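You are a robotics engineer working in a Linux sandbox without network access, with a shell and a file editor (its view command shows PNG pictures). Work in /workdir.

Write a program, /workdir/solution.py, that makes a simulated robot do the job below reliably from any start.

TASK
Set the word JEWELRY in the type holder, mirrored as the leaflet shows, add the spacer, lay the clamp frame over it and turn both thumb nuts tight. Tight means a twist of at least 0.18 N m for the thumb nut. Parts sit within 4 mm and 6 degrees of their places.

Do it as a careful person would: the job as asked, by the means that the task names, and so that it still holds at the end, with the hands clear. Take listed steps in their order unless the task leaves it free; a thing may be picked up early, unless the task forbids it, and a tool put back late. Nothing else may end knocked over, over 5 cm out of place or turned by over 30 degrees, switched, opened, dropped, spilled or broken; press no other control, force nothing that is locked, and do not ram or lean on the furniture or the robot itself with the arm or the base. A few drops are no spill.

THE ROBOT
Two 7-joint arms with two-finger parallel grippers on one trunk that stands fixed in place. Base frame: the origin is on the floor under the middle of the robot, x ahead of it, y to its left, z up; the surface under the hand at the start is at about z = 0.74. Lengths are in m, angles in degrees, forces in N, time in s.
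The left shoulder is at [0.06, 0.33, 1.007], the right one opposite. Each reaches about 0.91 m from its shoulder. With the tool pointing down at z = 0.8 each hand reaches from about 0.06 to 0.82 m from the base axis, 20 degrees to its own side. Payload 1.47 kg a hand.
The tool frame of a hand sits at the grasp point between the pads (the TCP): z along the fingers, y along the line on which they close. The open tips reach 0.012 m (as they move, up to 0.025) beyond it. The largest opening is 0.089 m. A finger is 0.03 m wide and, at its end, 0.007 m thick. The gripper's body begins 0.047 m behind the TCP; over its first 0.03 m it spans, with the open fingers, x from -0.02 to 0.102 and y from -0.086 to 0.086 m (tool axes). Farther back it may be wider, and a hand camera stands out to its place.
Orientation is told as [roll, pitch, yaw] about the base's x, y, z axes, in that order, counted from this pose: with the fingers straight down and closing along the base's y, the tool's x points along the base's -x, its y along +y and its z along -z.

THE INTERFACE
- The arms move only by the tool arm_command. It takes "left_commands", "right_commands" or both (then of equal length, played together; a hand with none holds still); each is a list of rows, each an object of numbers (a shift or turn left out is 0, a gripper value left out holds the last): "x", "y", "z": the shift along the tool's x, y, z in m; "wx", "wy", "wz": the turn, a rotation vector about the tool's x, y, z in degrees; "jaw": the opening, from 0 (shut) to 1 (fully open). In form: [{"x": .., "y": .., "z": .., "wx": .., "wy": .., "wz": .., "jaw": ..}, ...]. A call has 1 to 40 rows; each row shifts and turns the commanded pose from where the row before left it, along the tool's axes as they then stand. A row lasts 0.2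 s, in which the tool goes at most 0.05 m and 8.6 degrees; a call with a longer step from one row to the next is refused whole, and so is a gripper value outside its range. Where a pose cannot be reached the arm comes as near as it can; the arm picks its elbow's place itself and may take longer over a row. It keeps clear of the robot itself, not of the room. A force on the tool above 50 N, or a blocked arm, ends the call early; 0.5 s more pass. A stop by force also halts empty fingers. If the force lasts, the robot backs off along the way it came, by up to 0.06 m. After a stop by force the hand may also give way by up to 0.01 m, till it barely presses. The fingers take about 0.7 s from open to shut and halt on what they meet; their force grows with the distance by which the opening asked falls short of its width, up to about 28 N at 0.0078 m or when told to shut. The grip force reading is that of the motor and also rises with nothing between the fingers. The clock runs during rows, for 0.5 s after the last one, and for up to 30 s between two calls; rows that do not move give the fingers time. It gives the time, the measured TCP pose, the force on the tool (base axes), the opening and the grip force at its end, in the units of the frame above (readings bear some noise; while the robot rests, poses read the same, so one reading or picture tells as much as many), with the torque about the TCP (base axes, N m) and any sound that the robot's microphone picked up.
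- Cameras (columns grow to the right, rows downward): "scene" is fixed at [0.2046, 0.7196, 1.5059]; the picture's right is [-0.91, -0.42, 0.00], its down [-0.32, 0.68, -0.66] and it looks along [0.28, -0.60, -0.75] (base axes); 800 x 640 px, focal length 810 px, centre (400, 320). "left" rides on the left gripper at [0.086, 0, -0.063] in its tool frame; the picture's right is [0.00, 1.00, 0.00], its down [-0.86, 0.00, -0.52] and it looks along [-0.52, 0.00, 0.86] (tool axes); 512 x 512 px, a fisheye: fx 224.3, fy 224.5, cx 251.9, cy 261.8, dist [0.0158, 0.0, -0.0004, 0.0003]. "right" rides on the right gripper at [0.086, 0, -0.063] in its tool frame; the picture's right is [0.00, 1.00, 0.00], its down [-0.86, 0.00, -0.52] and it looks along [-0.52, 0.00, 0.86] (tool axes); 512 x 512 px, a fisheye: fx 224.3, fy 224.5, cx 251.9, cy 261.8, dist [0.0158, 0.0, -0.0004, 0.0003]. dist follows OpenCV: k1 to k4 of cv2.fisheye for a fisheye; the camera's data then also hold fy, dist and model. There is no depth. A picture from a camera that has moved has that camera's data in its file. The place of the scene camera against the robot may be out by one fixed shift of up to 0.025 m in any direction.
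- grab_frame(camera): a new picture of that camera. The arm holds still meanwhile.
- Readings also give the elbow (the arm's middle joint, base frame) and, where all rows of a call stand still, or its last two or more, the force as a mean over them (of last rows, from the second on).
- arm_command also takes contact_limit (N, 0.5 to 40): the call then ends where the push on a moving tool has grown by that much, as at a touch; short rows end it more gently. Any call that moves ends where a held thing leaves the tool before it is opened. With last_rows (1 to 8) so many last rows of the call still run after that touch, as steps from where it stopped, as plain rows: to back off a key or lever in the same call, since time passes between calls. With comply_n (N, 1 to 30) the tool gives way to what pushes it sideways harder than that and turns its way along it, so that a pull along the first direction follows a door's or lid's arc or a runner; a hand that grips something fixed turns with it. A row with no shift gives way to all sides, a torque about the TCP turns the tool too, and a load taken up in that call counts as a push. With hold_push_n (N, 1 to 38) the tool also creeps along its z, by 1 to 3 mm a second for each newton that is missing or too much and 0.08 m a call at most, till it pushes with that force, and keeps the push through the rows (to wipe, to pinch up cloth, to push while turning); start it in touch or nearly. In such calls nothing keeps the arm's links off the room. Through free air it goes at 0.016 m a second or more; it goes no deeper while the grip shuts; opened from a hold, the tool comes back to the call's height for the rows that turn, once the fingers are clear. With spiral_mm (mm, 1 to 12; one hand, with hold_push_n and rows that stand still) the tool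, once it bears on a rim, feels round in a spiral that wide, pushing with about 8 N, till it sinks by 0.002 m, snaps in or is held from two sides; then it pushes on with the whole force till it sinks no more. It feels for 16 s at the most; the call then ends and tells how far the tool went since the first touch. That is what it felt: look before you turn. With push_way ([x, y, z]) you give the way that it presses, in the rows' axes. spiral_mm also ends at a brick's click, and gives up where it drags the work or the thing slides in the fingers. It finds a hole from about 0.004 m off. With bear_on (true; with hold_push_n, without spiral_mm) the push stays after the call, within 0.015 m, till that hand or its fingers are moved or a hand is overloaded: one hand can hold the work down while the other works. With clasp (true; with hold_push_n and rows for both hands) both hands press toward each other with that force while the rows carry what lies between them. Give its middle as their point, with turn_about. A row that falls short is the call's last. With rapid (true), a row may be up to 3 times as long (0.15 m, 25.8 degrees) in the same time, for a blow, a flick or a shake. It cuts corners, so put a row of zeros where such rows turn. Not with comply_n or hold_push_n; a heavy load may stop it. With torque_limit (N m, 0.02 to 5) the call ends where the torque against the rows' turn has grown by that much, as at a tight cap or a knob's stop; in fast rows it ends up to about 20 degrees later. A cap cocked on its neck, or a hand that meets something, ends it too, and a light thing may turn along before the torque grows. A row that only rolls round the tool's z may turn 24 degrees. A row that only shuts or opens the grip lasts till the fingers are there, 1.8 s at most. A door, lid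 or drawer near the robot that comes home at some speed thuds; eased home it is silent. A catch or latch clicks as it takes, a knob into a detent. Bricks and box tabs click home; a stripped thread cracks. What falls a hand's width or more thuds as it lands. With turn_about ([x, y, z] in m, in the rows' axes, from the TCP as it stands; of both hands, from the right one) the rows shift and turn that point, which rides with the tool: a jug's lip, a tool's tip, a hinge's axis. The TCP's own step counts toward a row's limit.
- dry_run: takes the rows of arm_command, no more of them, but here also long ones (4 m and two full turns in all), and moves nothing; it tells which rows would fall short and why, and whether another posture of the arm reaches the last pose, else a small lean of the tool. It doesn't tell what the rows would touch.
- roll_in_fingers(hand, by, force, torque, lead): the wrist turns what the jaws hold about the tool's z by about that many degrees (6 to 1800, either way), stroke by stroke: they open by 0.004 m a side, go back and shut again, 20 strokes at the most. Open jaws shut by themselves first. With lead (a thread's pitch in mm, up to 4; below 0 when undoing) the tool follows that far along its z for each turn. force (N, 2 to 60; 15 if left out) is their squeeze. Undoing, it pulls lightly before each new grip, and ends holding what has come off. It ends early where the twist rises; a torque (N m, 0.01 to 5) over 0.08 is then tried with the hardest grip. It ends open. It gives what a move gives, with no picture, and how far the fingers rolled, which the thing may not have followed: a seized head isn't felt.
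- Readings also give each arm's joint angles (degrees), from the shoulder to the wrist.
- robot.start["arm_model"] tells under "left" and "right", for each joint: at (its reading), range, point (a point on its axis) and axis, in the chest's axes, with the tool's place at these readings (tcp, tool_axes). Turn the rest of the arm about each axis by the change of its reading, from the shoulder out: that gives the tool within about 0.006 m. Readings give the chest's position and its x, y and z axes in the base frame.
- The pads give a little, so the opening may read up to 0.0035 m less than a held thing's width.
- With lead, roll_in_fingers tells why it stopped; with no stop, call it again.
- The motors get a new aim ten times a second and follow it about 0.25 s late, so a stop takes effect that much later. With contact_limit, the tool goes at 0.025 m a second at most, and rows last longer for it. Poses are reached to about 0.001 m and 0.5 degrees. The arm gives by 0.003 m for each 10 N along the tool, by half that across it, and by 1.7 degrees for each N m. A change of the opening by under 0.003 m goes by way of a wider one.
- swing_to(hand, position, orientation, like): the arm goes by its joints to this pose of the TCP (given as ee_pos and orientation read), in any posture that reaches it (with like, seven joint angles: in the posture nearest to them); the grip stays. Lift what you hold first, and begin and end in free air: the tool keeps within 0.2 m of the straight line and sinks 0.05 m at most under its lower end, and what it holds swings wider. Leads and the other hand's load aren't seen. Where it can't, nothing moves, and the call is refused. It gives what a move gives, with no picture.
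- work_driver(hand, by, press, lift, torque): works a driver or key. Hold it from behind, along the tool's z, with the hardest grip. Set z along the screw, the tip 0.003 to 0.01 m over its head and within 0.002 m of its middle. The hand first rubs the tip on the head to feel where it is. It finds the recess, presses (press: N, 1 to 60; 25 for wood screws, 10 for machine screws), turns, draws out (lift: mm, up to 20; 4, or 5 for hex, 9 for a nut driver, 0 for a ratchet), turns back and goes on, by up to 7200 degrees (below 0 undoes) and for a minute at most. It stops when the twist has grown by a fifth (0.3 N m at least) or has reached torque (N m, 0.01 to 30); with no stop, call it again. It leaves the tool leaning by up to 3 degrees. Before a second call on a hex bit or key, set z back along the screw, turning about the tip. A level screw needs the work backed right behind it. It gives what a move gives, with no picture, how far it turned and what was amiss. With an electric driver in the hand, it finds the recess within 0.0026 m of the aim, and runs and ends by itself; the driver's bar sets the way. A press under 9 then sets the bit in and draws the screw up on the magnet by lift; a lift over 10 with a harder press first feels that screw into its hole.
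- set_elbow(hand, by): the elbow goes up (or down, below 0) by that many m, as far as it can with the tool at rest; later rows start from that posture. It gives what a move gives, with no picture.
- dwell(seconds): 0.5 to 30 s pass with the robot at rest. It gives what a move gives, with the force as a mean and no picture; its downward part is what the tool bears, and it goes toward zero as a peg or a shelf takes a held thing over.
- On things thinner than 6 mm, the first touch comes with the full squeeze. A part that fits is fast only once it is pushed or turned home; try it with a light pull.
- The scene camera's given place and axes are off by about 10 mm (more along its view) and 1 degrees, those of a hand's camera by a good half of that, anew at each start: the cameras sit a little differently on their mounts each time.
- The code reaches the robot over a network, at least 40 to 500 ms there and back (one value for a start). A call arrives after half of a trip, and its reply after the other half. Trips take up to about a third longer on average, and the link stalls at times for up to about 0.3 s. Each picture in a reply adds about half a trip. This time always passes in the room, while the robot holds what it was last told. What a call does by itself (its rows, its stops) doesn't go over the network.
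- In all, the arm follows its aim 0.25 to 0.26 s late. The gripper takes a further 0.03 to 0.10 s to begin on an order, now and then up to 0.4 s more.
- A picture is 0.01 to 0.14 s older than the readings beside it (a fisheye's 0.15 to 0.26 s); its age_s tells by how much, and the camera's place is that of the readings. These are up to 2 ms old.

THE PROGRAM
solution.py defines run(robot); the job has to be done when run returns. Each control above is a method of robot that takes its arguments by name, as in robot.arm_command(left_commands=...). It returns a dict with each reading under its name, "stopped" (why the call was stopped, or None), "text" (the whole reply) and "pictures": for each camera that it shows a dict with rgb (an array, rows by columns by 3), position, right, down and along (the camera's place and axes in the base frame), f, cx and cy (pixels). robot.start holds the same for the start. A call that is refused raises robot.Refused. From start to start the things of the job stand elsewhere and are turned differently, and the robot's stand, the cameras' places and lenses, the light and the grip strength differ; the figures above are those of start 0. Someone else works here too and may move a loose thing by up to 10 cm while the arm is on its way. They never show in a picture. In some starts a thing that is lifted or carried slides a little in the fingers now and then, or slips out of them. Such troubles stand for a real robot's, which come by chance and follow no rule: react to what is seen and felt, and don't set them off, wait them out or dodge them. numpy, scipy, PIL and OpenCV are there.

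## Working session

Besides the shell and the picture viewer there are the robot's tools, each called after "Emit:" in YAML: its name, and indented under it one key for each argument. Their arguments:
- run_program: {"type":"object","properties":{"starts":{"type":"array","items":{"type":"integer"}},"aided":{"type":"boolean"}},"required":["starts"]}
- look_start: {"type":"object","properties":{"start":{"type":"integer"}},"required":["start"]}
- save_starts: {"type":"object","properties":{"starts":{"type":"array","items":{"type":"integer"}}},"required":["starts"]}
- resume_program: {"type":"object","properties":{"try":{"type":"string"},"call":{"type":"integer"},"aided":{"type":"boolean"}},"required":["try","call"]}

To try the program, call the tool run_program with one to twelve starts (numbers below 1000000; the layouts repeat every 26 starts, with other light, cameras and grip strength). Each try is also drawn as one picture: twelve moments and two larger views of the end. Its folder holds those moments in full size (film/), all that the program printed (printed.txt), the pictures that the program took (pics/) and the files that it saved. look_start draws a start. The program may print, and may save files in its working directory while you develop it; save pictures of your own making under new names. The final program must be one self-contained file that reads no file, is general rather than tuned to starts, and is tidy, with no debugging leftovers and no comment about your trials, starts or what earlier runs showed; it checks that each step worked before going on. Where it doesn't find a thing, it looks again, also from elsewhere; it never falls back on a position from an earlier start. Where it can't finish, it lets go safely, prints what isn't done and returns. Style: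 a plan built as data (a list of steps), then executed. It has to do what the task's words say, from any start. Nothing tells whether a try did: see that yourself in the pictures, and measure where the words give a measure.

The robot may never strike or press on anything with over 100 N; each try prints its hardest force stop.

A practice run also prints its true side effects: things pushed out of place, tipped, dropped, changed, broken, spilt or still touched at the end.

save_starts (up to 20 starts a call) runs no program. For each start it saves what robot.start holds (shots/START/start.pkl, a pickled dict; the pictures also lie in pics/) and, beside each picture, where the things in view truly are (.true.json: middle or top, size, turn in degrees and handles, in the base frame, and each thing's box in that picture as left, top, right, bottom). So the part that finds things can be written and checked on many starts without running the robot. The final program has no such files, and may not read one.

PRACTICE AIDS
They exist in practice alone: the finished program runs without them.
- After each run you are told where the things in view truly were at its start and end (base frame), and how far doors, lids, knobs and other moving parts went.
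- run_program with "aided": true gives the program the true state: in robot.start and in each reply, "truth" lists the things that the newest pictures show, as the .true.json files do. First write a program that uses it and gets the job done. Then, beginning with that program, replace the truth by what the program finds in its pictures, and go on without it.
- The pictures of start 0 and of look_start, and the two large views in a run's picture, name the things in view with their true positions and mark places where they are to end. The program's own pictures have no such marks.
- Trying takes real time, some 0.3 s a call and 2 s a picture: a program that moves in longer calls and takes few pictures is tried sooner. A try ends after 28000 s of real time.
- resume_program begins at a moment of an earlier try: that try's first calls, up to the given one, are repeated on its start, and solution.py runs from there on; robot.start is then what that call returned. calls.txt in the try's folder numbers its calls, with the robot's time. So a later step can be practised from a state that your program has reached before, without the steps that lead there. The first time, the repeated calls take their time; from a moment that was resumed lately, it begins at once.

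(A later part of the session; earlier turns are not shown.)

```bash
cd /workdir/dev; cat src/35_things.py src/40_hand.py
```

```text
# ---------------------------------------------------------------- the bench and the things on it

LEANS = [turn(turn(Z, way)[:, 0], 20) for way in range(0, 360, 45)]
SURE, LIKELY, FAINT = 0.72, 0.58, 0.42
BENCH_RADIUS = 0.52


class Thing:
    """A part at a pose. `merit` tells how well the pictures bear it out, from 0 to 1."""

    def __init__(self, shape, pose, merit):
        self.shape, self.pose, self.merit = shape, pose, merit

    @property
    def middle(self):
        return self.pose(self.shape.middle)

    @property
    def solid(self):
        return self.pose, self.shape.boxes


NOTHING = Thing(None, None, 0.0)


def toppling(R):
    """0 for a part that stands or leans, 1 for one that lies, 2 for one on its head."""
    return int(R[2, 2] < 0.65) + int(R[2, 2] < -0.65)


def best(things):
    return max(things, key=lambda thing: thing.merit, default=NOTHING)


def judge(views, shape, pose, spread, axes=np.eye(3), spins=(0,)):
    """Fits a shape near a pose. A letter that shows its face is judged by that too, under each of the spins."""
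    pose, share = fit(views, shape, pose, spread, (3, 2, 2, 1.5), axes)
    faces = [(read_face(views, shape, way), way) for way in map(pose.spun, spins) if shape.face is not None]
    read = [Thing(shape, way, (share + face) / 2) for face, way in faces if face is not None]
    return best(read or [Thing(shape, pose, share / shape.contrast)])


def recognise(views, place, levels, brass, room):
    """The small part that best explains the views near a place, resting at one of the levels and outside the room's solids."""
    side = np.arange(-8, 8.1, 1.6) * MM
    shifts = grid(side, side, np.subtract(levels, levels[0]))
    half, full = range(0, 180, 12), range(0, 360, 12)
    blocks, nuts = (list(LETTERS.values()), [NUT]) if brass else ([SPACER], [])
    stages = [[(blocks, SPACER.rests[:1], half, LEVEL), (nuts, NUT.rests[::2], [0], LEVEL)],
              [(blocks, SPACER.rests[1:], full, LEVEL), (nuts, NUT.rests[1:2], full, LEVEL)],
              [(blocks, LEANS, half, FREE), (nuts, LEANS, [0], FREE)]]
    found = []
    for stage in stages[:3 if brass or len(levels) > 1 else 2]:
        for shapes, rests, yaws, spread in stage:
            for shape in shapes:
                poses = [shape.resting(turn(Z, yaw) @ rest, place, levels[0]) for rest in rests for yaw in yaws]
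                ranking = search(views, shape, poses, shifts)[:1 + min(len(rests), 5)]
                trials = [judge(views, shape, pose, spread, spins=(0, 180)) for _, pose in ranking]
                for thing in trials:
                    thing.merit -= 0.04 * (spread is FREE)
                found += [thing for thing in trials if room.clearance(thing.pose(shape.points)) > -3 * MM]
        if best(found).merit > SURE:
            break
    return best(found)


def recognise_frame(views, guesses):
    """The clamp frame near any of some poses; it is taken to lie level unless it fits clearly better tilted."""
    found = []
    for guess in guesses:
        for _, pose in search(views, FRAME, [guess.spun(a) for a in (-3, -1.5, 0, 1.5, 3)], shifts_within(8, 6, 2))[:1]:
            level = judge(views, FRAME, pose, UPRIGHT)
            tilted = judge(views, FRAME, level.pose, FREE)
            found.append(tilted if tilted.merit > level.merit + 0.05 else level)
    return best(found)


def clearest(views, point, count=3):
    """The views that show a point best: from near by and from above."""
    def clarity(view):
        ray = view.camera.p - point
        return unit(ray)[2] ** 3 / np.linalg.norm(ray)
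    showing = [view for view in views if view.sees(point + shifts_within(14, 0, 14)).all()]
    return sorted(showing, key=clarity, reverse=True)[:count]


class Bench:
    """What is known of the bench: the holder, the obstacles, the loose parts and those seated by the plan's steps."""

    def __init__(self, views, holder):
        self.holder, self.loose, self.seated = holder, [], {}
        maps = chart(views, TABLE_Z + 8 * MM)
        self.busy = cv2.dilate(cv2.GaussianBlur(maps['busy'], (0, 0), 3), np.ones((21, 21)))
        self.boards = [best(judge(views, BOARD, pose, LEVEL) for _, pose in search(
            views, BOARD, [rough.spun(a) for a in range(-45, 135, 3)], shifts_within(12, 0, 2))[:2]).solid
            for rough, _ in slabs(maps['wood'], 40, 8)]
        self.others = [find_leaflet(chart(views, TABLE_Z)['light'], holder.p[0] + 0.1), *slabs(maps['clutter'], 14, 52)]
        self.note(views, holder.p, BENCH_RADIUS)
        self.frame_rests = [thing.pose for thing in self.loose if thing.shape is FRAME]
        self.boards += [(Pose([*pose.p[:2], TABLE_Z], turn(Z, pose.yaw)), FRAME_REST) for pose in self.frame_rests]

    @property
    def things(self):
        return self.loose + list(self.seated.values())

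    def solids(self, without=None):
        things = [thing.solid for thing in self.things if thing is not without]
        return [(self.holder, HOLDER.boxes), *self.boards, *self.others, *things]

    def on_holder(self, point, margin=0.004):
        return np.all(np.abs(self.holder.inv()(np.r_[point[:2], TABLE_Z])[:2]) < HOLDER.size[:2] / 2 + margin)

    def lacks(self, shape):
        return all(thing.shape is not shape or thing.merit < LIKELY for thing in self.things)

    def screen(self, views, point, without=None):
        """The views, knowing of the holder and the other parts that may hide something near a point."""
        solids = [(self.holder, HOLDER.boxes)] + [thing.solid for thing in self.things if thing is not without]
        return [view.behind([solid for solid in solids if Solids([solid]).clearance(point) < 0.035]) for view in views]

    def add(self, thing, least):
        """Takes up a part that was seen with at least some merit, unless it is one already known."""
        if thing.merit > least and all(np.linalg.norm(other.middle - thing.middle) > 0.011
                                       for other in self.things if (other.shape is FRAME) == (thing.shape is FRAME)):
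            self.loose.append(thing)
            return thing
        return NOTHING

    def recognise(self, views, place, brass, least=FAINT):
        """Takes up the small part near a place, if there is one that is not known yet."""
        point, levels = np.r_[place[:2], TABLE_Z + 12 * MM], [0]
        if self.on_holder(point, 0.01):
            point, levels = point + DECK * Z, [0, 7, 14, 17.5, 21, 25, 29.5, 34, 39]
        elif self.boards and Solids(self.boards).clearance(point) < 0.016:
            levels = [0, 8]
        room = Solids([TABLE, (self.holder, HOLDER.boxes)] + [thing.solid for thing in self.seated.values()])
        views = self.screen(clearest(views, point), point)
        return self.add(recognise(views, place, TABLE_Z + np.array(levels) * MM, brass, room), least if brass else LIKELY)

    def note(self, views, centre, radius):
        """Takes up the parts that the views show within a circle and that are not known yet."""
        def unexplained(field, least, z):
            for place in peaks(field, least):
                known = Solids([thing.solid for thing in self.things] + self.others)
                if (np.linalg.norm(place - centre[:2]) < radius and abs(place[0] - self.holder.p[0]) < 0.3
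                        and self.on_holder(place) == (z > TABLE_Z + DECK) and known.clearance(np.r_[place, z]) > 4 * MM):
                    yield place

        if self.lacks(FRAME):
            guesses = [pose for z in (20, 8, 34) for pose in find_plate(views, FRAME, TABLE_Z + z * MM)]
            self.add(recognise_frame(views, guesses), LIKELY)
        for z in (TABLE_Z + 16 * MM, TABLE_Z + 36 * MM):
            maps = chart(views, z, [thing for thing in self.things if thing.shape not in (FRAME, SPACER)])
            for place in unexplained(maps['brass'], 0.2, z):
                self.recognise(views, place, brass=True)
            if self.lacks(SPACER):
                pale = np.sqrt(blobs(maps['light'], 3) * blobs(maps['busy'], 5))
                for place in islice(unexplained(pale, 0.008, z), 6):
                    self.recognise(views, place, brass=False)

    def refresh(self, views, centre, radius, trusted=None):
        """Checks the loose parts within a circle against new views, and takes up any others there."""
        for thing in list(self.loose):
            seeing = clearest(views, thing.middle)
            if seeing and thing is not trusted and np.linalg.norm((thing.middle - centre)[:2]) < radius:
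                if judge(self.screen(seeing, thing.middle, thing), thing.shape, thing.pose, STILL).merit < LIKELY:
                    self.loose.remove(thing)
        self.note(views, centre, radius + 0.01)

    def track_holder(self, views, guesses):
        """Follows the holder, with what is seated in it, if it has shifted; tells whether it was seen."""
        def fitted(guess):
            carried = [(guess @ self.holder.inv() @ thing.pose, thing.shape.boxes) for thing in self.seated.values()]
            return fit([view.behind(carried) for view in views], HOLDER, guess, LEVEL)

        pose, share = max(map(fitted, guesses), key=lambda result: result[1])
        change = pose @ self.holder.inv()
        studs = self.holder([STUD * X, -STUD * X])
        if share > 0.5 and np.linalg.norm(change(studs) - studs, axis=1).max() > 1.3 * MM:
            self.holder = pose
            for thing in self.seated.values():
                thing.pose = change @ thing.pose
        return share > 0.5

    def is_amiss(self, view, thing):
        """Whether a view shows that a seated part is not in its place."""
        if thing.shape.face is not None:
            face = read_face([view], thing.shape, thing.pose, 2 * MM)
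            return face is not None and face < 0.6
        if not view.sees(thing.middle + shifts_within(12, 0, 12)).all():
            return False
        seen = judge(self.screen([view], thing.middle, thing), thing.shape, thing.pose, STILL)
        return seen.merit < 0.5 or np.linalg.norm(seen.middle - thing.middle) > 2.5 * MM

    def free_spots(self, without, shoulders):
        """A few places on the bare table that both hands reach, the best first."""
        cells = BENCH[::10, ::10][self.busy[::10, ::10] < 0.3]
        cells = cells[(np.abs(cells[:, 0] - self.holder.p[0] + 0.04) < 0.17) & (cells[:, 0] > 0.33)]
        cells = cells[np.all([np.linalg.norm(cells - shoulder[:2], axis=1) < 0.66 for shoulder in shoulders], 0)]
        room = Solids(self.solids(without)).gaps(np.c_[cells, np.full(len(cells), TABLE_Z + 5 * MM)]).min(0)
        order = np.argsort(0.1 * np.linalg.norm(cells - self.holder.p[:2], axis=1) - np.minimum(room, 0.07))
        return cells[order][room[order] > 0.03][:9:4]


# ---------------------------------------------------------------- the hands

ARM_LENGTH = 0.640
TRAVEL_Z = 0.835


def lean_and_yaw(R):
    axis = np.cross(Z, -R[:, 2])
    lean = unit(axis) * np.arctan2(np.linalg.norm(axis), -R[2, 2])
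    return lean, heading((Rotation.from_rotvec(-lean).as_matrix() @ R @ DOWN)[:, 0])


def tool_axes(yaw, lean=(0, 0, 0)):
    return Rotation.from_rotvec(lean).as_matrix() @ turn(Z, yaw) @ DOWN


def as_rows(poses):
    """The rows of arm_command that lead from the first pose through the others."""
    steps = [a.inv() @ b for a, b in zip(poses, poses[1:])]
    return [dict(zip(('x', 'y', 'z', 'wx', 'wy', 'wz'), np.r_[step.p, np.degrees(rotvec(step.R))].tolist()))
            for step in steps]


class Trouble(Exception):
    """An attempt at a step did not work out."""


class DeadEnd(Trouble):
    """Another attempt would not help."""


class Hand:
    """One arm with its gripper and camera. `aim` is the pose that the rows have led to."""

    def __init__(self, robot, name):
        self.robot, self.name = robot, name
        self.side = 1 if name == 'left' else -1
        self.shoulder = np.array([0.06, 0.33 * self.side, 1.007])
        self.home = Pose([0.42, 0.46 * self.side, 0.98], tool_axes(90 * self.side))
        self.reply = robot.start
        self.aim = self.pose
        self.mount = NOMINAL_MOUNT
        self.rested, self.held_width = True, None

    def read(self, key):
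        return np.array(self.reply[f'{self.name}_{key}'], float)

    @property
    def pose(self):
        R = Rotation.from_euler('xyz', self.read('orientation'), degrees=True).as_matrix()
        return Pose(self.read('ee_pos'), R @ DOWN)

    @property
    def opening(self):
        return float(self.read('width'))

    @property
    def elbow_swing(self):
        return abs(self.read('joint angles')[2])

    def bearing(self, p):
        return heading(p - self.shoulder)

    def winding(self, pose):
        """About the angle of the last joint: zero with the camera on the side away from the shoulder."""
        return self.side * (lean_and_yaw(pose.R)[1] - self.bearing(pose.p)) % 360 - 180

    def wound(self, p, winding, lean=(0, 0, 0)):
        return Pose(p, tool_axes(self.bearing(p) + self.side * (winding + 180), lean))

    def stretch(self, pose):
        wrist = pose.p - 0.2468 * pose.R[:, 2] - self.shoulder
        along = wrist @ pose.R[:, 2]
        return np.hypot(along, np.linalg.norm(wrist - along * pose.R[:, 2]) - 0.076)

    def strain(self, pose):
        """How awkward a pose is for the arm; infinite where it is out of the question."""
        outward = unit((pose.p - self.shoulder) * [1, 1, 0])
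        out, aside = pose.R[:, 2] @ outward, abs(pose.R[:, 2] @ np.cross(Z, outward))
        stretch, winding = self.stretch(pose), self.winding(pose)
        if not (0.13 < stretch < ARM_LENGTH and -168 < winding < 155 and out > -0.45 and aside < 0.65
                and pitch_suits(pose.R)):
            return np.inf
        return (40 * max(stretch - 0.6, 0) + max(winding - 80, -winding - 140, 0) / 50
                + abs(out) + 2 * aside + 2 * max(-out, 0))

    def within_reach(self, pose):
        """The pose, with the tool leaning outward as far as the arm's length calls for."""
        axis = np.cross(unit((pose.p - self.shoulder) * [1, 1, 0]), Z)
        for lean in range(0, 40, 2):
            leaning = Pose(pose.p, turn(axis, lean) @ pose.R)
            if self.stretch(leaning) < ARM_LENGTH - 0.01:
                break
        return leaning

    def path(self, start, goal, step=0.045):
        """Poses along the straight way to the goal, turning the way round that the last joint allows."""
        (lean0, yaw0), (lean1, yaw1) = lean_and_yaw(start.R), lean_and_yaw(goal.R)
        swivel = wrap(yaw1 - yaw0)
        if abs(swivel) > 5 or np.linalg.norm(goal.p - start.p) > 0.05:
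            swivel = self.side * (self.winding(goal) - self.winding(start)) + self.bearing(goal.p) - self.bearing(start.p)
        angle = np.hypot(swivel, np.degrees(np.linalg.norm(lean1 - lean0)))
        count = int(max(np.linalg.norm(goal.p - start.p) / step, angle / 8.0)) + 1
        return [Pose(start.p + s * (goal.p - start.p), tool_axes(yaw0 + s * swivel, lean0 + s * (lean1 - lean0)))
                for s in np.arange(1, count + 1) / count]

    def can_play(self, poses):
        few = poses[::-(len(poses) // 40 + 1)][::-1]
        reply = self.robot.dry_run(**{f'{self.name}_commands': as_rows([self.aim] + few)})
        return f'{self.name} hand would fall short' not in reply

    def play(self, poses, opening=None, open_at=0, rest=0, **options):
        """Runs through the poses; returns why the motion was stopped, or None."""
        poses = poses + poses[-1:] * rest
        rows = as_rows([self.aim] + poses)
        if opening is not None:
            rows[open_at]['jaw'] = float(np.clip(opening / FULL_OPENING, 0, 1))
        for first in range(0, len(rows), 40):
            self.reply = self.robot.arm_command(**{f'{self.name}_commands': rows[first:first + 40]}, **options)
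            stopped = self.reply['stopped']
            self.aim = self.pose if stopped else poses[first:first + 40][-1]
            self.rested = rest >= 2 and not stopped
            if self.held_width and (self.opening < self.held_width - 6 * MM or 'left the tool' in (stopped or '')):
                self.held_width = None
                raise Trouble('the part has slipped out of the fingers')
            if stopped:
                return stopped
        return None

    def follow(self, poses, **options):
        """Runs through poses in free air, and ends at rest."""
        stopped = self.play(poses, rest=2, **options)
        if stopped:
            raise Trouble(stopped)
        self.aim = self.aim.moved(*0.7 * self.aim.to(self.pose).reshape(2, 3))

    def go(self, goal, step=0.01):
        self.follow(self.path(self.aim, goal, step))

    def settle(self, goal, tolerance=0.7 * MM):
        """Goes to a goal near by, and again till it is there within the tolerance."""
        for _ in range(3):
            self.go(goal)
            error = goal.to(self.pose)
            if max(np.linalg.norm(error[:2]), 0.1 * np.linalg.norm(error[3:])) < tolerance:
                return

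    def feel(self, shift, force, step=1 * MM):
        """Moves slowly by the shift till something is touched; tells whether it was."""
        return bool(self.play(self.path(self.aim, self.aim.moved(shift), step), contact_limit=force))

    def press(self, force, spiral=None):
        """Pushes down with the force; with a spiral of so many mm it also feels round for the way in."""
        self.play([self.aim] * 4, hold_push_n=force, **({'spiral_mm': spiral} if spiral else {}))
        self.aim = self.pose

    def open(self, opening):
        self.held_width = None
        self.play([self.aim], opening=opening)

    def shut_on(self, width):
        """Shuts the fingers; tells whether they hold something of about this width."""
        self.open(0)
        if abs(self.opening - width) < 3 * MM:
            self.held_width = self.opening
        return bool(self.held_width)

    def swing_home(self):
        """Goes home by the joints, which also brings the elbow back up."""
        angles = Rotation.from_matrix(self.home.R @ DOWN).as_euler('xyz', degrees=True)
        self.reply = self.robot.swing_to(
            hand=self.name, position=self.home.p.tolist(), orientation=angles.tolist(),
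            like=[-self.side * self.bearing(self.home.p), 15, 0, 100, 0, 70, self.winding(self.home)])
        self.aim, self.rested = self.pose, False

    def roll(self, torque, lead):
        """Screws down what the fingers hold, for a minute or so, and ends open; returns the twist met, in N m."""
        self.reply = self.robot.roll_in_fingers(hand=self.name, by=1800, torque=torque, lead=lead)
        self.aim, self.rested, self.held_width = self.pose, False, None
        stopped = self.reply['stopped'] or ''
        slipping = re.search(r'about ([\d.]+) N m', stopped)
        return torque if 'torque asked' in stopped else float(slipping[1]) if slipping else 0.0

    def look(self):
        if not self.rested:
            self.reply, self.rested = self.robot.dwell(seconds=0.5), True
        return View(self.robot.grab_frame(camera=self.name)['pictures'][self.name], self)
```

```bash
cd /workdir/dev; cat src/45_moves.py src/60_plan.py; cat t_log.py
```

```text
# ---------------------------------------------------------------- choosing a hand and a grip

Move = namedtuple('Move', 'hand grip goal')


def cheapest_move(thing, options, room):
    """The first of the options (cost, move) that both the arm and the room allow, or None."""
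    picks = {}
    for _, move in sorted(options, key=lambda option: option[0]):
        hand, grip, goal = move
        start, end = thing.pose @ grip.pose, goal @ grip.pose
        if grip not in picks:
            picks[grip] = grip.fits(start, room)
        if picks[grip] and hand.strain(start) + hand.strain(end) < np.inf and grip.fits(end, room):
            return move
    return None


def direct_move(hands, thing, goal, room):
    """A move that takes a part to a pose at once; `hands` gives each hand's extra cost."""
    spins = [0] if thing.shape.face is not None else thing.shape.spins
    options = []
    for hand, grips, end in product(hands, final_grips(thing.shape), [goal.spun(spin) for spin in spins]):
        cost = hands[hand] + hand.strain(thing.pose @ grips[0].pose) + hand.strain(end @ grips[0].pose)
        options += [(cost + grip.cost, Move(hand, grip, end)) for grip in grips if cost < np.inf]
    return cheapest_move(thing, options, room)


def put_downs(hand, shape, grip, spots):
    """Ways (cost, pose) to put a held part down, the cheapest first.

    The frame goes onto its rest. A small part goes onto a free spot: upright, else lying with its top to the robot.
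    """
    ways = []
    if shape is FRAME:
        ways = [(0, rest.spun(spin)) for rest in spots for spin in shape.spins]
    else:
        for (rank, spot), pitch, winding in product(enumerate(spots), range(-30, 61, 15), range(-150, 151, 50)):
            R = hand.wound(np.r_[spot, 0], winding).R @ turn(Y, pitch) @ grip.pose.R.T
            askew = abs((Pose(R=R).tilt + 45) % 90 - 45)
            if askew < 16:
                cost = rank / 2 + askew / 5 + 8 * toppling(R) + 2 * R[:2, 2] @ unit(spot - hand.shoulder[:2])
                ways.append((cost, shape.resting(R, spot, TABLE_Z)))
    ways = [(cost + hand.strain(pose @ grip.pose), pose) for cost, pose in ways]
    return sorted((way for way in ways if way[0] < np.inf), key=lambda way: way[0])


def staging_move(hands, thing, spots, room):
    """A move that puts a part down where, and as, it is easier to take."""
    options = []
    for grips, hand in product(loose_grips(thing), hands):
        cost = hands[hand] + hand.strain(thing.pose @ grips[0].pose)
        if cost < np.inf:
            by_tilt = {round(way[1].tilt / 15): way for way in put_downs(hand, thing.shape, grips[0], spots)[::-1]}
            options += [(cost + extra + grip.cost, Move(hand, grip, pose))
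                        for grip in grips for extra, pose in by_tilt.values()]
    return cheapest_move(thing, options, room)


# ---------------------------------------------------------------- the plan

Step = namedtuple('Step', 'text shape place action drop', defaults=[0.0])
WORD = 'JEWELRY'


def row_steps():
    """The type reads from right to left: the first letter goes to the pocket's right end, the spacer to its left."""
    end = POCKET_END
    for number, shape in enumerate([LETTERS[letter] for letter in WORD] + [SPACER], 1):
        yield Step(f'set the {shape.name} at place {number}', shape, (end - shape.width / 2, 0, POCKET_FLOOR),
                   Worker.set_spacer if shape is SPACER else Worker.set_letter)
        end -= shape.width


PLAN = [
    *row_steps(),
    Step('lay the clamp frame over the type', FRAME, (0, 0, 21.6 * MM), Worker.lay_frame, 4 * MM),
    Step('tighten the right thumb nut', NUT, (STUD, 0, 30 * MM), Worker.screw_on),
    Step('tighten the left thumb nut', NUT, (-STUD, 0, 30 * MM), Worker.screw_on),
]
SPARE_ATTEMPTS = 30


def run(robot):
    worker = Worker(robot)

    def left_to_do():
        return [step for step in PLAN if not worker.bench or step not in worker.bench.seated]

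    for _ in range(len(PLAN) + SPARE_ATTEMPTS):
        try:
            worker.recover()
            if not left_to_do():
                break
            worker.perform(left_to_do()[0])
        except DeadEnd as trouble:
            print(f'Giving up: {trouble}.')
            break
        except (Trouble, robot.Refused) as trouble:
            print(f'Trying again: {trouble}.')
    try:
        worker.withdraw()
    except (Trouble, robot.Refused) as trouble:
        print(f'The hand could not withdraw: {trouble}.')
    for step in left_to_do():
        print(f'Not done: {step.text}.')


# ---- development logging
import pickle, time, traceback, sys
_out = None; _views = []; _state = {}
np.set_printoptions(precision=1, suppress=True, linewidth=200)
def _say(*a):
    print('%6.1f' % _state.get('t', 0), *a, file=_out)
def _P(p): return (p.p, p.R)
def _d(t): return '%s m%.2f at %s y%.0f t%.0f' % (t.shape.name, t.merit, (t.middle * 1e3).round(1), t.pose.yaw, t.pose.tilt) if t and t.shape else 'none'
def _wrap(cls, name, before=None, after=None):
    f = getattr(cls, name)
    def g(*a, **k):
        if before: before(*a, **k)
        _state.setdefault('stack', []).append(name)
        try: r = f(*a, **k)
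        finally: _state['stack'].pop()
        if after: after(r, *a, **k)
        return r
    setattr(cls, name, g)
class _Robot:
    def __init__(s, r): s.r, s.start, s.Refused, s.n = r, r.start, r.Refused, 0
    def __getattr__(s, name):
        def f(**k):
            r = getattr(s.r, name)(**k)
            if name == 'dry_run':
                if 'fall short' in r: _say('   DRY', r[:300].replace('\n', ' '))
                return r
            s.n += 1; _state['t'] = r.get('time', _state.get('t', 0)); _state['n'] = s.n
            if name == 'grab_frame': _state['pic'] = {a: b for a, b in r['pictures'][k['camera']].items() if a != 'rgb'}; _state['truth'] = r.get('truth')
            if name == 'roll_in_fingers' or 'spiral_mm' in k: _say('   ', name, r['stopped'], [l for l in r['text'].split('\n') if not l.startswith(('left', 'right', 'chest', 'time'))])
            return r
        return f
def _look(v, h):
    w = _state['w']
    _views.append(dict(hand=h.name, pic=_state['pic'], truth=_state['truth'], tag=list(_state['stack']), step=_state.get('step'), t=_state['t'], last={k: v for k, v in h.reply.items() if k not in ('pictures', 'truth', 'text')},
        mount=_P(h.mount), holder=w.bench and _P(w.bench.holder), load=w.load and (w.load.shape.name, _P(w.hold)),
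        loose=w.bench and [(t.shape.name, _P(t.pose), t.merit) for t in w.bench.loose], seated=w.bench and [(t.shape.name, _P(t.pose)) for t in w.bench.seated.values()]))
def _truth(t):
    T = [r for r in _state.get('truth') or [] if r['name'].replace(' type', '').lower() == t.shape.name.lower()]
    if not T: return ''
    r = min(T, key=lambda r: np.linalg.norm(t.middle - r['centre']))
    c = t.pose(t.shape.middle)
    return '| true off %s dy%.0f t%d' % (((r['centre'] - c) * 1e3).round(1), wrap(r['yaw'] - t.pose.yaw), r['tilt'])
def _hand(h): return 'F%s J%s' % (h.read('contact_force'), h.read('joint angles').round().astype(int))
def _perform(w, s): _state['step'] = s.text; _say('STEP', s.text, 'call', _state.get('n'))
def _held(w): return Thing(w.load.shape, w.load_pose, 0)
def _in_holder(w): 
    p = w.bench.holder.inv() @ w.load_pose
    return '%s r%s' % ((p.p * 1e3).round(1), np.degrees(rotvec(turn(Z, -180 * round(p.yaw / 180)) @ p.R)))
_wrap(Hand, 'look', after=_look)
_wrap(Worker, '__init__', after=lambda r, w, *a: _state.update(w=w))
_wrap(Worker, 'perform', _perform)
_wrap(Worker, 'survey', lambda w, o: _say(' survey', o))
_wrap(Worker, 'get_bearings', after=lambda r, w: _say(' holder', (w.bench.holder.p * 1e3).round(1), round(w.bench.holder.yaw, 2), '; '.join('%s %.2f t%d' % (t.shape.name, t.merit, t.pose.tilt) for t in w.bench.loose)))
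_wrap(Worker, 'look_at', lambda w, p, s: s is WIDE_LOOK and _say(' WIDE LOOK'))
_wrap(Worker, 'inspect', after=lambda r, w, t: _say(' inspect', t.shape.name, '->', _d(r), _truth(r) if r.shape else '', 'view', len(_views) - 1))
_wrap(Worker, 'restage', lambda w, t: _say(' RESTAGE', _d(t[0]), len(t)))
_wrap(Worker, 'pick', lambda w, t, m: _say(' pick', m.hand.name, 'w%.1f gap%.1f' % (m.grip.width * 1e3, m.grip.gap * 1e3), 'grip', (m.grip.pose.p * 1e3).round(1), 'wind %d -> %d' % (m.hand.winding(t.pose @ m.grip.pose), m.hand.winding(m.goal @ m.grip.pose)), 'pitch %d -> %d' % tuple(np.degrees(np.arcsin((p @ m.grip.pose).R[2, 0])) for p in (t.pose, m.goal))),
      lambda r, w, t, m: _say('  picked', _d(t), 'width %.1f' % (m.hand.opening * 1e3), 'hold err', ((w.hold.p - m.grip.pose.inv().p) * 1e3).round(1), _hand(m.hand)))
_wrap(Worker, 'check_hold', lambda w: _state.update(hold=w.hold), lambda r, w: _say('  hold', 'kept' if w.hold is _state['hold'] else 'CHANGED %s' % (_state['hold'].to(w.hold) * ([1e3] * 3 + [57.3] * 3)), _truth(_held(w)), 'view', len(_views) - 1))
_wrap(Hand, 'settle', after=lambda r, h, g, *a: _say('  settled', g.to(h.pose) * ([1e3] * 3 + [57.3] * 3)))
_wrap(Hand, 'feel', after=lambda r, h, *a, **k: _state['w'].load and _say('  felt', r, _in_holder(_state['w']), _hand(h)))
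_wrap(Hand, 'press', after=lambda r, h, *a, **k: _say('  pressed', _in_holder(_state['w']), _hand(h)))
_wrap(Hand, 'roll', after=lambda r, h, *a, **k: _say('  rolled', r, _in_holder(_state['w']), 'w%.1f' % (h.opening * 1e3), _hand(h)))
_wrap(Hand, 'swing_home', lambda h: _say(' swing', h.name, _hand(h)))
_wrap(Worker, 'put_down'); _wrap(Worker, 'present')
def _checked(r, w, *a):
    T = [t for t in _state.get('truth') or [] if t['name'] == 'type holder']
    last = list(w.bench.seated.values())[-1:]
    _say(' checked', len(w.bench.seated), 'holder', (w.bench.holder.p[:2] * 1e3).round(1), round(w.bench.holder.yaw, 1), [(t['centre'][:2], t['yaw']) for t in T], _truth(last[0]) if last else '', 'view', len(_views) - 1)
_wrap(Worker, 'check_holder', after=_checked)
_wrap(Worker, 'sort_out', lambda w, a, v: _say(' AMISS', [s.shape.name for s in a]), lambda r, w, a, v: _say(' sorted: seated', len(w.bench.seated), 'strays', [_d(t) for t in w.bench.loose if w.bench.on_holder(t.middle)]))
_wrap(Bench, 'add', after=lambda r, b, t, l: r.shape and _state['w'].bench and 'inspect' != _state['stack'][-1] and 'refresh' in _state['stack'] and _say('   noted', _d(r), _truth(r)))
_wrap(Bench, 'refresh', lambda b, *a, **k: _state.update(before=list(b.loose)), lambda r, b, *a, **k: [_say('   dropped from list', _d(t), _truth(t)) for t in _state['before'] if t not in b.loose])
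def print(*a, file=None, _print=print):
    if file: return _print(*a, file=file)
    w = _state['w']; _print(*a)
    _say(' TROUBLE', *a, 'call', _state.get('n'), 'at', w.hand and (w.hand.pose.p * 1e3).round(), 'width', w.hand and w.hand.opening, w.hand and _hand(w.hand))
_run = run
def run(robot):
    global _out
    _out = open('log.txt', 'w', buffering=1); t0 = time.process_time()
    try: _run(_Robot(robot))
    except Exception: _say(traceback.format_exc()); print('CRASH', traceback.format_exc()[-300:])
    finally:
        _say('END cpu %.0f views %d' % (time.process_time() - t0, len(_views))); pickle.dump(_views, open('views.pkl', 'wb'))
```

```bash
cd /workdir/dev; cat src/50_work.py
```

```text
# ---------------------------------------------------------------- the work

SURVEY = [(0.40, 0.36), (0.56, 0.36), (0.72, 0.34), (0.72, 0.11), (0.56, 0.11), (0.40, 0.11)]
SURVEY_SHIFTS = np.array([[0, 0, 0], [0.04, -0.09, -0.02]])
ROUND_THE_HOLDER = [(0.02, 0.02, 10), (0, 0.04, 90), (-0.07, 0.03, 180), (-0.02, -0.02, 270)]
CLOSE_LOOK = [(-0.02, -0.045, TRAVEL_Z), (-0.02, 0.045, TRAVEL_Z)]
WIDE_LOOK = [(-0.04, -0.07, 0.88), (0.07, -0.07, 0.88), (0.07, 0.07, 0.88), (-0.04, 0.07, 0.88)]
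CAMERA_NEAR_SIDE = -160
ROW_GAP = 3 * MM
NUT_TORQUE, NUT_TIGHT, THREAD_PITCH = 0.26, 0.21, 1.0


class Worker:
    """Carries out the plan's steps. One hand works at a time; `load` is the part in it, at `hold` in the tool frame."""

    def __init__(self, robot):
        self.hands = [Hand(robot, name) for name in ('left', 'right')]
        self.hand = self.bench = self.load = self.hold = self.grip = None
        self.holder_checked = True

    # ------------------------------------------------------------ getting about

    def use(self, hand):
        """Makes a hand the working one, with its elbow up, after the other has gone home."""
        if self.hand and (self.hand is not hand or hand.elbow_swing > 35):
            self.travel(self.hand.home, FULL_OPENING)
            if self.hand.elbow_swing > 15:
                self.hand.swing_home()
        self.hand = hand

    def each_hand(self):
        for hand in sorted(self.hands, key=lambda hand: hand is not self.hand):
            self.use(hand)
            yield hand

    def hand_costs(self):
        return {hand: 0.5 * (hand is not self.hand) for hand in self.hands}

    def room(self, without=None):
        return Solids([TABLE] + (self.bench.solids(without) if self.bench else []))

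    def is_clear(self, poses):
        points = [HAND_BODY, OPEN_FINGERS] + ([self.hold(self.load.shape.points)] if self.load else [])
        points, room = np.vstack(points), self.room()
        return all(room.near(pose.p, 0.24).clearance(pose(points)) > 6 * MM for pose in poses)

    def travel(self, goal, opening=None):
        """Goes up, across and down to a goal, higher or nearer to the robot where something is in the way."""
        hand, step = self.hand, 0.025 if self.load else 0.045
        for rise, back in ((0, 0), (0.02, 0), (0.04, 0), (0.04, 0.06), (0.1, 0.12)):
            up, over = (pose.raised(max(TRAVEL_Z + rise - pose.p[2], 0)) for pose in (hand.aim, goal))
            corners = [up, up.moved(-back * X), over.moved(-back * X), over] if back else [up, over]
            across = [pose for a, b in zip(corners, corners[1:]) for pose in hand.path(a, b, step)]
            ascent, descent = hand.path(hand.aim, up, step), hand.path(over, goal, step / 2)
            if self.is_clear(across) and hand.can_play(ascent + across + descent):
                return hand.follow(ascent + across + descent, opening=opening, open_at=len(ascent))
        raise Trouble(f'the {hand.name} hand finds no way')

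    def view_from(self, pose):
        """A picture from a pose, or from as near to it as the arm's length and the leaflet allow."""
        pose = self.hand.within_reach(pose)
        for _ in range(10):
            if self.is_clear([pose]) and self.hand.strain(pose) < np.inf:
                break
            pose = pose.moved(0.015 * unit((self.hand.home.p - pose.p) * [1, 0.3, 0.3]))
        self.travel(pose, FULL_OPENING)
        return self.hand.look()

    # ------------------------------------------------------------ finding things

    def survey(self, shift):
        return [self.view_from(hand.wound(shift + [x, y * hand.side, 0.90], CAMERA_NEAR_SIDE))
                for hand in self.each_hand() for x, y in SURVEY]

    def get_bearings(self):
        """Looks over the bench, and calibrates both cameras on the holder."""
        for hand in self.hands:
            hand.swing_home()
        for shift in SURVEY_SHIFTS:
            views = self.survey(shift)
            for rough in find_plate(views, HOLDER, TABLE_Z + DECK)[:2]:
                close = [self.view_from(Pose(rough.p + [x, y * hand.side, 0.092], tool_axes(yaw * hand.side)))
                         for hand in self.each_hand() for x, y, yaw in ROUND_THE_HOLDER]
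                near = [view for view in views if np.linalg.norm((view.camera.p - rough.p)[:2]) < 0.25]
                holder, share = calibrate(close + near, rough)
                if share > 0.5:
                    self.bench = Bench(views + close, holder)
                    return
                for hand in self.hands:
                    hand.mount = NOMINAL_MOUNT
        raise DeadEnd('the holder is not to be found')

    def look_at(self, place, stations):
        """Views of a place from stations given as (outward, sideways, height), by the hand that is best placed."""
        self.use(min(self.hands, key=lambda hand: np.linalg.norm(place - hand.shoulder) - 0.05 * (hand is self.hand)))
        outward = unit((place - self.hand.shoulder) * [1, 1, 0])
        spots = [place * [1, 1, 0] + out * outward + aside * np.cross(Z, outward) + z * Z for out, aside, z in stations]
        return [self.view_from(self.hand.wound(spot, CAMERA_NEAR_SIDE)) for spot in spots]

    def look_round(self, place):
        self.bench.refresh(self.look_at(place, WIDE_LOOK), place, 0.14)

    def inspect(self, thing):
        """Tells anew, from near by, what lies at a part's place and round it. Looks wider if it is gone."""
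        bench, place = self.bench, thing.middle
        try:
            views = self.look_at(place, CLOSE_LOOK)
        finally:
            bench.loose.remove(thing)
        if thing.shape is FRAME:
            seen = bench.add(recognise_frame(views, [thing.pose]), LIKELY)
        else:
            seen = bench.recognise(views, place, brass=thing.shape is not SPACER)
        bench.refresh(views, place, 0.05, trusted=seen)
        if seen.merit < LIKELY:
            self.look_round(place)
        return seen if seen in bench.loose else NOTHING

    def find(self, shape):
        """A loose part of the shape, or a toppled letter that may be it, as it has just been seen from near by."""
        def may_be(thing):
            letters = all(other and other.face is not None for other in (shape, thing.shape))
            return thing.shape is shape or (
                letters and toppling(thing.pose.R) and abs(thing.shape.width - shape.width) < 1.6 * MM)

        def promise(thing):
            return (thing.merit + may_be(thing) + (thing.shape is shape) - toppling(thing.pose.R) / 4
                    + self.bench.on_holder(thing.middle) / 2)

        for shift in (None, *SURVEY_SHIFTS):
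            if shift is not None:
                self.bench.refresh(self.survey(shift), self.bench.holder.p, BENCH_RADIUS)
            inspected = []
            while len(inspected) < 8:
                left = [thing for thing in self.bench.loose
                        if thing not in inspected and (may_be(thing) or thing.merit < SURE)]
                if not left:
                    break
                inspected.append(self.inspect(max(left, key=promise)))
                if may_be(inspected[-1]):
                    return inspected[-1]
        raise DeadEnd(f'no {shape.name} is to be found')

    def check_holder(self, towards):
        """Looks along the holder, from over a point of it. Seated parts that are not in their places become loose."""
        bench, hand = self.bench, self.hand
        stations = [Pose(bench.holder([0.6 * towards, 0, TRAVEL_Z - TABLE_Z]) - 0.055 * R[:, 0], R)
                    for R in (tool_axes(bench.holder.yaw + spin) for spin in (0, 180))]
        view = self.view_from(min(stations, key=lambda pose: hand.strain(hand.within_reach(pose))
                                  + abs(hand.winding(pose) - hand.winding(hand.aim)) / 100))
        if not bench.track_holder([view], [bench.holder]):
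            views = self.look_at(bench.holder.p, WIDE_LOOK)
            guesses = [pose.spun(spin) for pose in find_plate(views, HOLDER, TABLE_Z + DECK) for spin in (-1.5, 0, 1.5)]
            if not bench.track_holder(views, [bench.holder] + guesses):
                raise Trouble('the holder is not to be seen')
            view = self.look_at(bench.holder.p, CLOSE_LOOK[:1])[0]
        amiss = [step for step, thing in bench.seated.items() if bench.is_amiss(view, thing)]
        self.holder_checked = True
        if amiss:
            self.sort_out(amiss, view)

    def sort_out(self, amiss, view):
        """Takes a second look at seated parts that seem amiss: something may merely lie on top of them."""
        bench = self.bench
        place = bench.seated[amiss[0]].middle
        views = [view] + self.look_at(place, CLOSE_LOOK)
        amiss = [step for step in amiss if any(bench.is_amiss(other, bench.seated[step]) for other in views[1:])]
        for step, brass in product(amiss, (True, False)):
            if brass or bench.lacks(SPACER):
                bench.recognise(views, bench.seated[step].middle, brass, LIKELY)
        if amiss and not any(bench.on_holder(thing.middle) for thing in bench.loose):
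            steps = list(bench.seated)
            clamped = max((k for k, step in enumerate(steps[:-1]) if step.shape in (FRAME, NUT)), default=-1)
            first = next((k for k, step in enumerate(steps) if step in amiss and k > clamped), len(steps))
            bench.loose += [bench.seated.pop(step) for step in steps[first:]]

    # ------------------------------------------------------------ taking up and putting down

    @property
    def load_pose(self):
        return self.hand.pose @ self.hold

    def tool_for(self, pose):
        return pose @ self.hold.inv()

    def pick(self, thing, move):
        self.use(move.hand)
        hand, grip = move.hand, move.grip
        self.travel(grip.clear_of(thing.pose @ grip.pose), grip.opening)
        seen = judge(self.bench.screen([hand.look()], thing.middle, thing), thing.shape, thing.pose, RESTING)
        if seen.merit < FAINT or np.linalg.norm(seen.middle - thing.middle) > 4 * MM:
            raise Trouble(f'the {thing.shape.name} is no longer where it was')
        thing.pose = seen.pose
        tool = thing.pose @ grip.pose
        hand.settle(grip.clear_of(tool))
        if hand.feel(tool.p - hand.aim.p, 4, step=3 * MM) or not hand.shut_on(grip.width):
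            hand.open(grip.opening)
            hand.go(grip.clear_of(tool))
            raise Trouble(f'the fingers did not get hold of the {thing.shape.name}')
        self.bench.loose.remove(thing)
        self.load, self.grip = thing, grip
        self.hold = grip.pose.inv().moved((tool.p - hand.pose.p) @ tool.R * [1, 0, 1])
        hand.go(hand.aim.raised(0.02), step=5 * MM)

    def check_hold(self):
        """Looks how the part sits in the fingers; it can only have slid and turned between the pads."""
        hand, shape, pose = self.hand, self.load.shape, self.load_pose
        views, axes = [hand.look()], hand.pose.R
        kept = judge(views, shape, pose, IN_FINGERS, axes)
        turns = np.arange(-0.5, 0.5, 2 * MM / shape.size.max())
        slides = grid(range(-8, 9), [0], range(-3, 14)) * MM @ axes.T
        guesses = search(views, shape, [pose.moved(0, angle * axes[:, 1]) for angle in turns], slides)[:3]
        slid = best(judge(views, shape, guess, IN_FINGERS, axes) for _, guess in guesses)
        seen = slid if slid.merit > kept.merit + 0.06 else kept
        if np.linalg.norm(seen.pose(shape.points) - pose(shape.points), axis=1).max() > 1.5 * MM:
            self.hold = hand.pose.inv() @ seen.pose

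    def present(self, goal):
        """Carries the part to high over a pose, and checks its hold there."""
        tool = self.tool_for(goal)
        self.travel(tool.raised(max(TRAVEL_Z - tool.p[2], 0.035)))
        self.check_hold()

    def lower(self, goal):
        """Lets the part down till it bears; returns how far it then is above the goal."""
        self.hand.feel(-Z * (self.load_pose.p[2] - goal.p[2] + 3 * MM), 3)
        return self.load_pose.p[2] - goal.p[2]

    def release(self):
        """Lets go and draws back. The part counts as loose till it has been seated."""
        thing, hand = self.load, self.hand
        thing.pose, self.load = self.load_pose, None
        self.bench.loose.append(thing)
        hand.open(max(self.grip.opening, hand.opening + 4 * MM))
        hand.go(self.grip.clear_of(hand.aim))
        return thing

    def spots_for(self, thing):
        if thing.shape is FRAME:
            return self.bench.frame_rests
        return self.bench.free_spots(thing, [hand.shoulder for hand in self.hands])

    def put_down(self, goal):
        self.present(goal)
        self.hand.feel(self.tool_for(goal.raised(6 * MM)).p - self.hand.aim.p, 4, step=5 * MM)
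        self.lower(goal.raised(-0.012 * (self.load.shape is FRAME)))
        self.release()

    def restage(self, things):
        """Moves the first of some parts that the fingers can get at to a free spot."""
        for thing in things:
            move = staging_move(self.hand_costs(), thing, self.spots_for(thing), self.room(thing))
            if move:
                self.pick(thing, move)
                return self.put_down(move.goal)
        raise Trouble(f'no hand can take the {things[0].shape.name}')

    def with_neighbours(self, thing):
        """A part, and then the job's other small loose parts that may be in the fingers' way, the nearest first."""
        needed = {step.shape for step in PLAN} - {FRAME}
        reach = {other: Solids([thing.solid]).clearance(other.middle) for other in self.bench.loose
                 if other is not thing and other.shape in needed}
        return [thing] + [other for other in sorted(reach, key=reach.get) if reach[other] < 0.045]

    def recover(self):
        """Empties the hand after a mishap: a part still held is put down, and one that fell is looked for."""
        hand, thing = self.hand, self.load
        if thing and hand.held_width:
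            grip, room = copy(self.grip), self.room()
            grip.pose = self.hold.inv()
            ways = put_downs(hand, thing.shape, grip, self.spots_for(thing))
            goal = next((pose for _, pose in ways if grip.fits(self.tool_for(pose), room)), None)
            if goal is None:
                raise DeadEnd(f'there is no place for the {thing.shape.name}')
            self.put_down(goal)
        elif thing:
            behind = (thing.middle - hand.pose.p) * [1, 1, 0]
            self.load, self.holder_checked = None, False
            self.look_round(hand.pose.p + unit(behind) * min(np.linalg.norm(behind), 0.05))
        if not self.holder_checked:
            self.check_holder(0)

    def withdraw(self):
        """Sets down straight below whatever is still held, and takes the hand clear."""
        if self.load and self.hand.held_width:
            self.lower(Pose(TABLE_Z * Z))
            self.release()
        self.load = None
        self.use(None)

    # ------------------------------------------------------------ seating the parts

    def sink(self, goal, slack, spiral):
        """Lets the part down into its place, with a push if it is held up; tells whether it went in."""
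        if self.lower(goal) > slack:
            self.hand.press(6, spiral)
        return self.load_pose.p[2] - goal.p[2] <= slack

    def line_up(self, goal, height, tolerance=0.7 * MM):
        """Brings the part exactly over a pose, unless it has slid too far in the fingers to be placed."""
        self.present(goal)
        slide = self.grip.pose @ self.hold
        sideways, turned = (1.5 * MM, 3) if self.load.shape is NUT else (3.5 * MM, 7)
        if abs(slide.p[0] + slide.R[0, 2] * 0.015) > sideways + 2 * MM or slide.tilt > turned:
            raise Trouble(f'the {self.load.shape.name} has slid too far in the fingers')
        self.holder_checked = False
        self.hand.settle(self.tool_for(goal.raised(height)), tolerance)

    def push_home(self):
        """Slides the held block along the row till it bears on its neighbour or on the pocket's end."""
        self.hand.feel(self.bench.holder.R[:, 0] * (ROW_GAP + 3.5 * MM), 3.5, step=0.6 * MM)

    def set_letter(self, goal, spiral):
        beside = goal.moved(-ROW_GAP * self.bench.holder.R[:, 0])
        self.line_up(beside, 0.011)
        if not self.sink(beside, 3 * MM, spiral):
            return False
        self.hand.go(self.hand.aim.raised(0.5 * MM))
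        self.push_home()
        return True

    def set_spacer(self, goal, spiral):
        self.line_up(goal.moved(-ROW_GAP * self.bench.holder.R[:, 0]), 0.010)
        self.push_home()
        return self.sink(goal, 3 * MM, spiral)

    def lay_frame(self, goal, spiral):
        self.line_up(goal, 0.021, 0.4 * MM)
        return self.sink(goal, 7 * MM, spiral)

    def screw_on(self, goal, spiral):
        hand = self.hand
        self.line_up(goal, 0.011)
        if not self.sink(goal, 7 * MM, spiral):
            return False
        twists = []
        while len(twists) < 7 and max(twists, default=0) < NUT_TORQUE and sum(t >= NUT_TIGHT for t in twists) < 3:
            twists.append(hand.roll(NUT_TORQUE, THREAD_PITCH))
            if self.load_pose.p[2] < goal.p[2] - 1 * MM:
                hand.go(hand.aim.raised(goal.p[2] - self.load_pose.p[2]))
        if twists[-1] < NUT_TIGHT:
            self.release()
            raise Trouble('the thumb nut does not come tight')
        return True

    def perform(self, step):
        """Does a step, or else one thing that has to come before it."""
        if self.bench is None:
            self.get_bearings()
        bench = self.bench
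        strays = [thing for thing in bench.loose if bench.on_holder(thing.middle) and thing.shape is not step.shape]
        if strays:
            seen = self.inspect(max(strays, key=lambda thing: 3 * thing.middle[2] - thing.middle @ bench.holder.R[:, 0]))
            self.holder_checked = False
            if seen.shape not in (None, step.shape) and bench.on_holder(seen.middle):
                self.restage(self.with_neighbours(seen))
            return
        thing, goal = self.find(step.shape), bench.holder @ Pose(step.place)
        move = thing.shape is step.shape and direct_move(self.hand_costs(), thing, goal.raised(step.drop), self.room(thing))
        if not move:
            return self.restage(self.with_neighbours(thing))
        self.pick(thing, move)
        if not any(step.action(self, move.goal.raised(-step.drop), spiral) for spiral in (None, None, 2)):
            raise Trouble(f'the {step.shape.name} does not go in')
        bench.loose.remove(self.release())
        bench.seated[step] = Thing(step.shape, goal, 1.0)
        self.check_holder(step.place[0])
```

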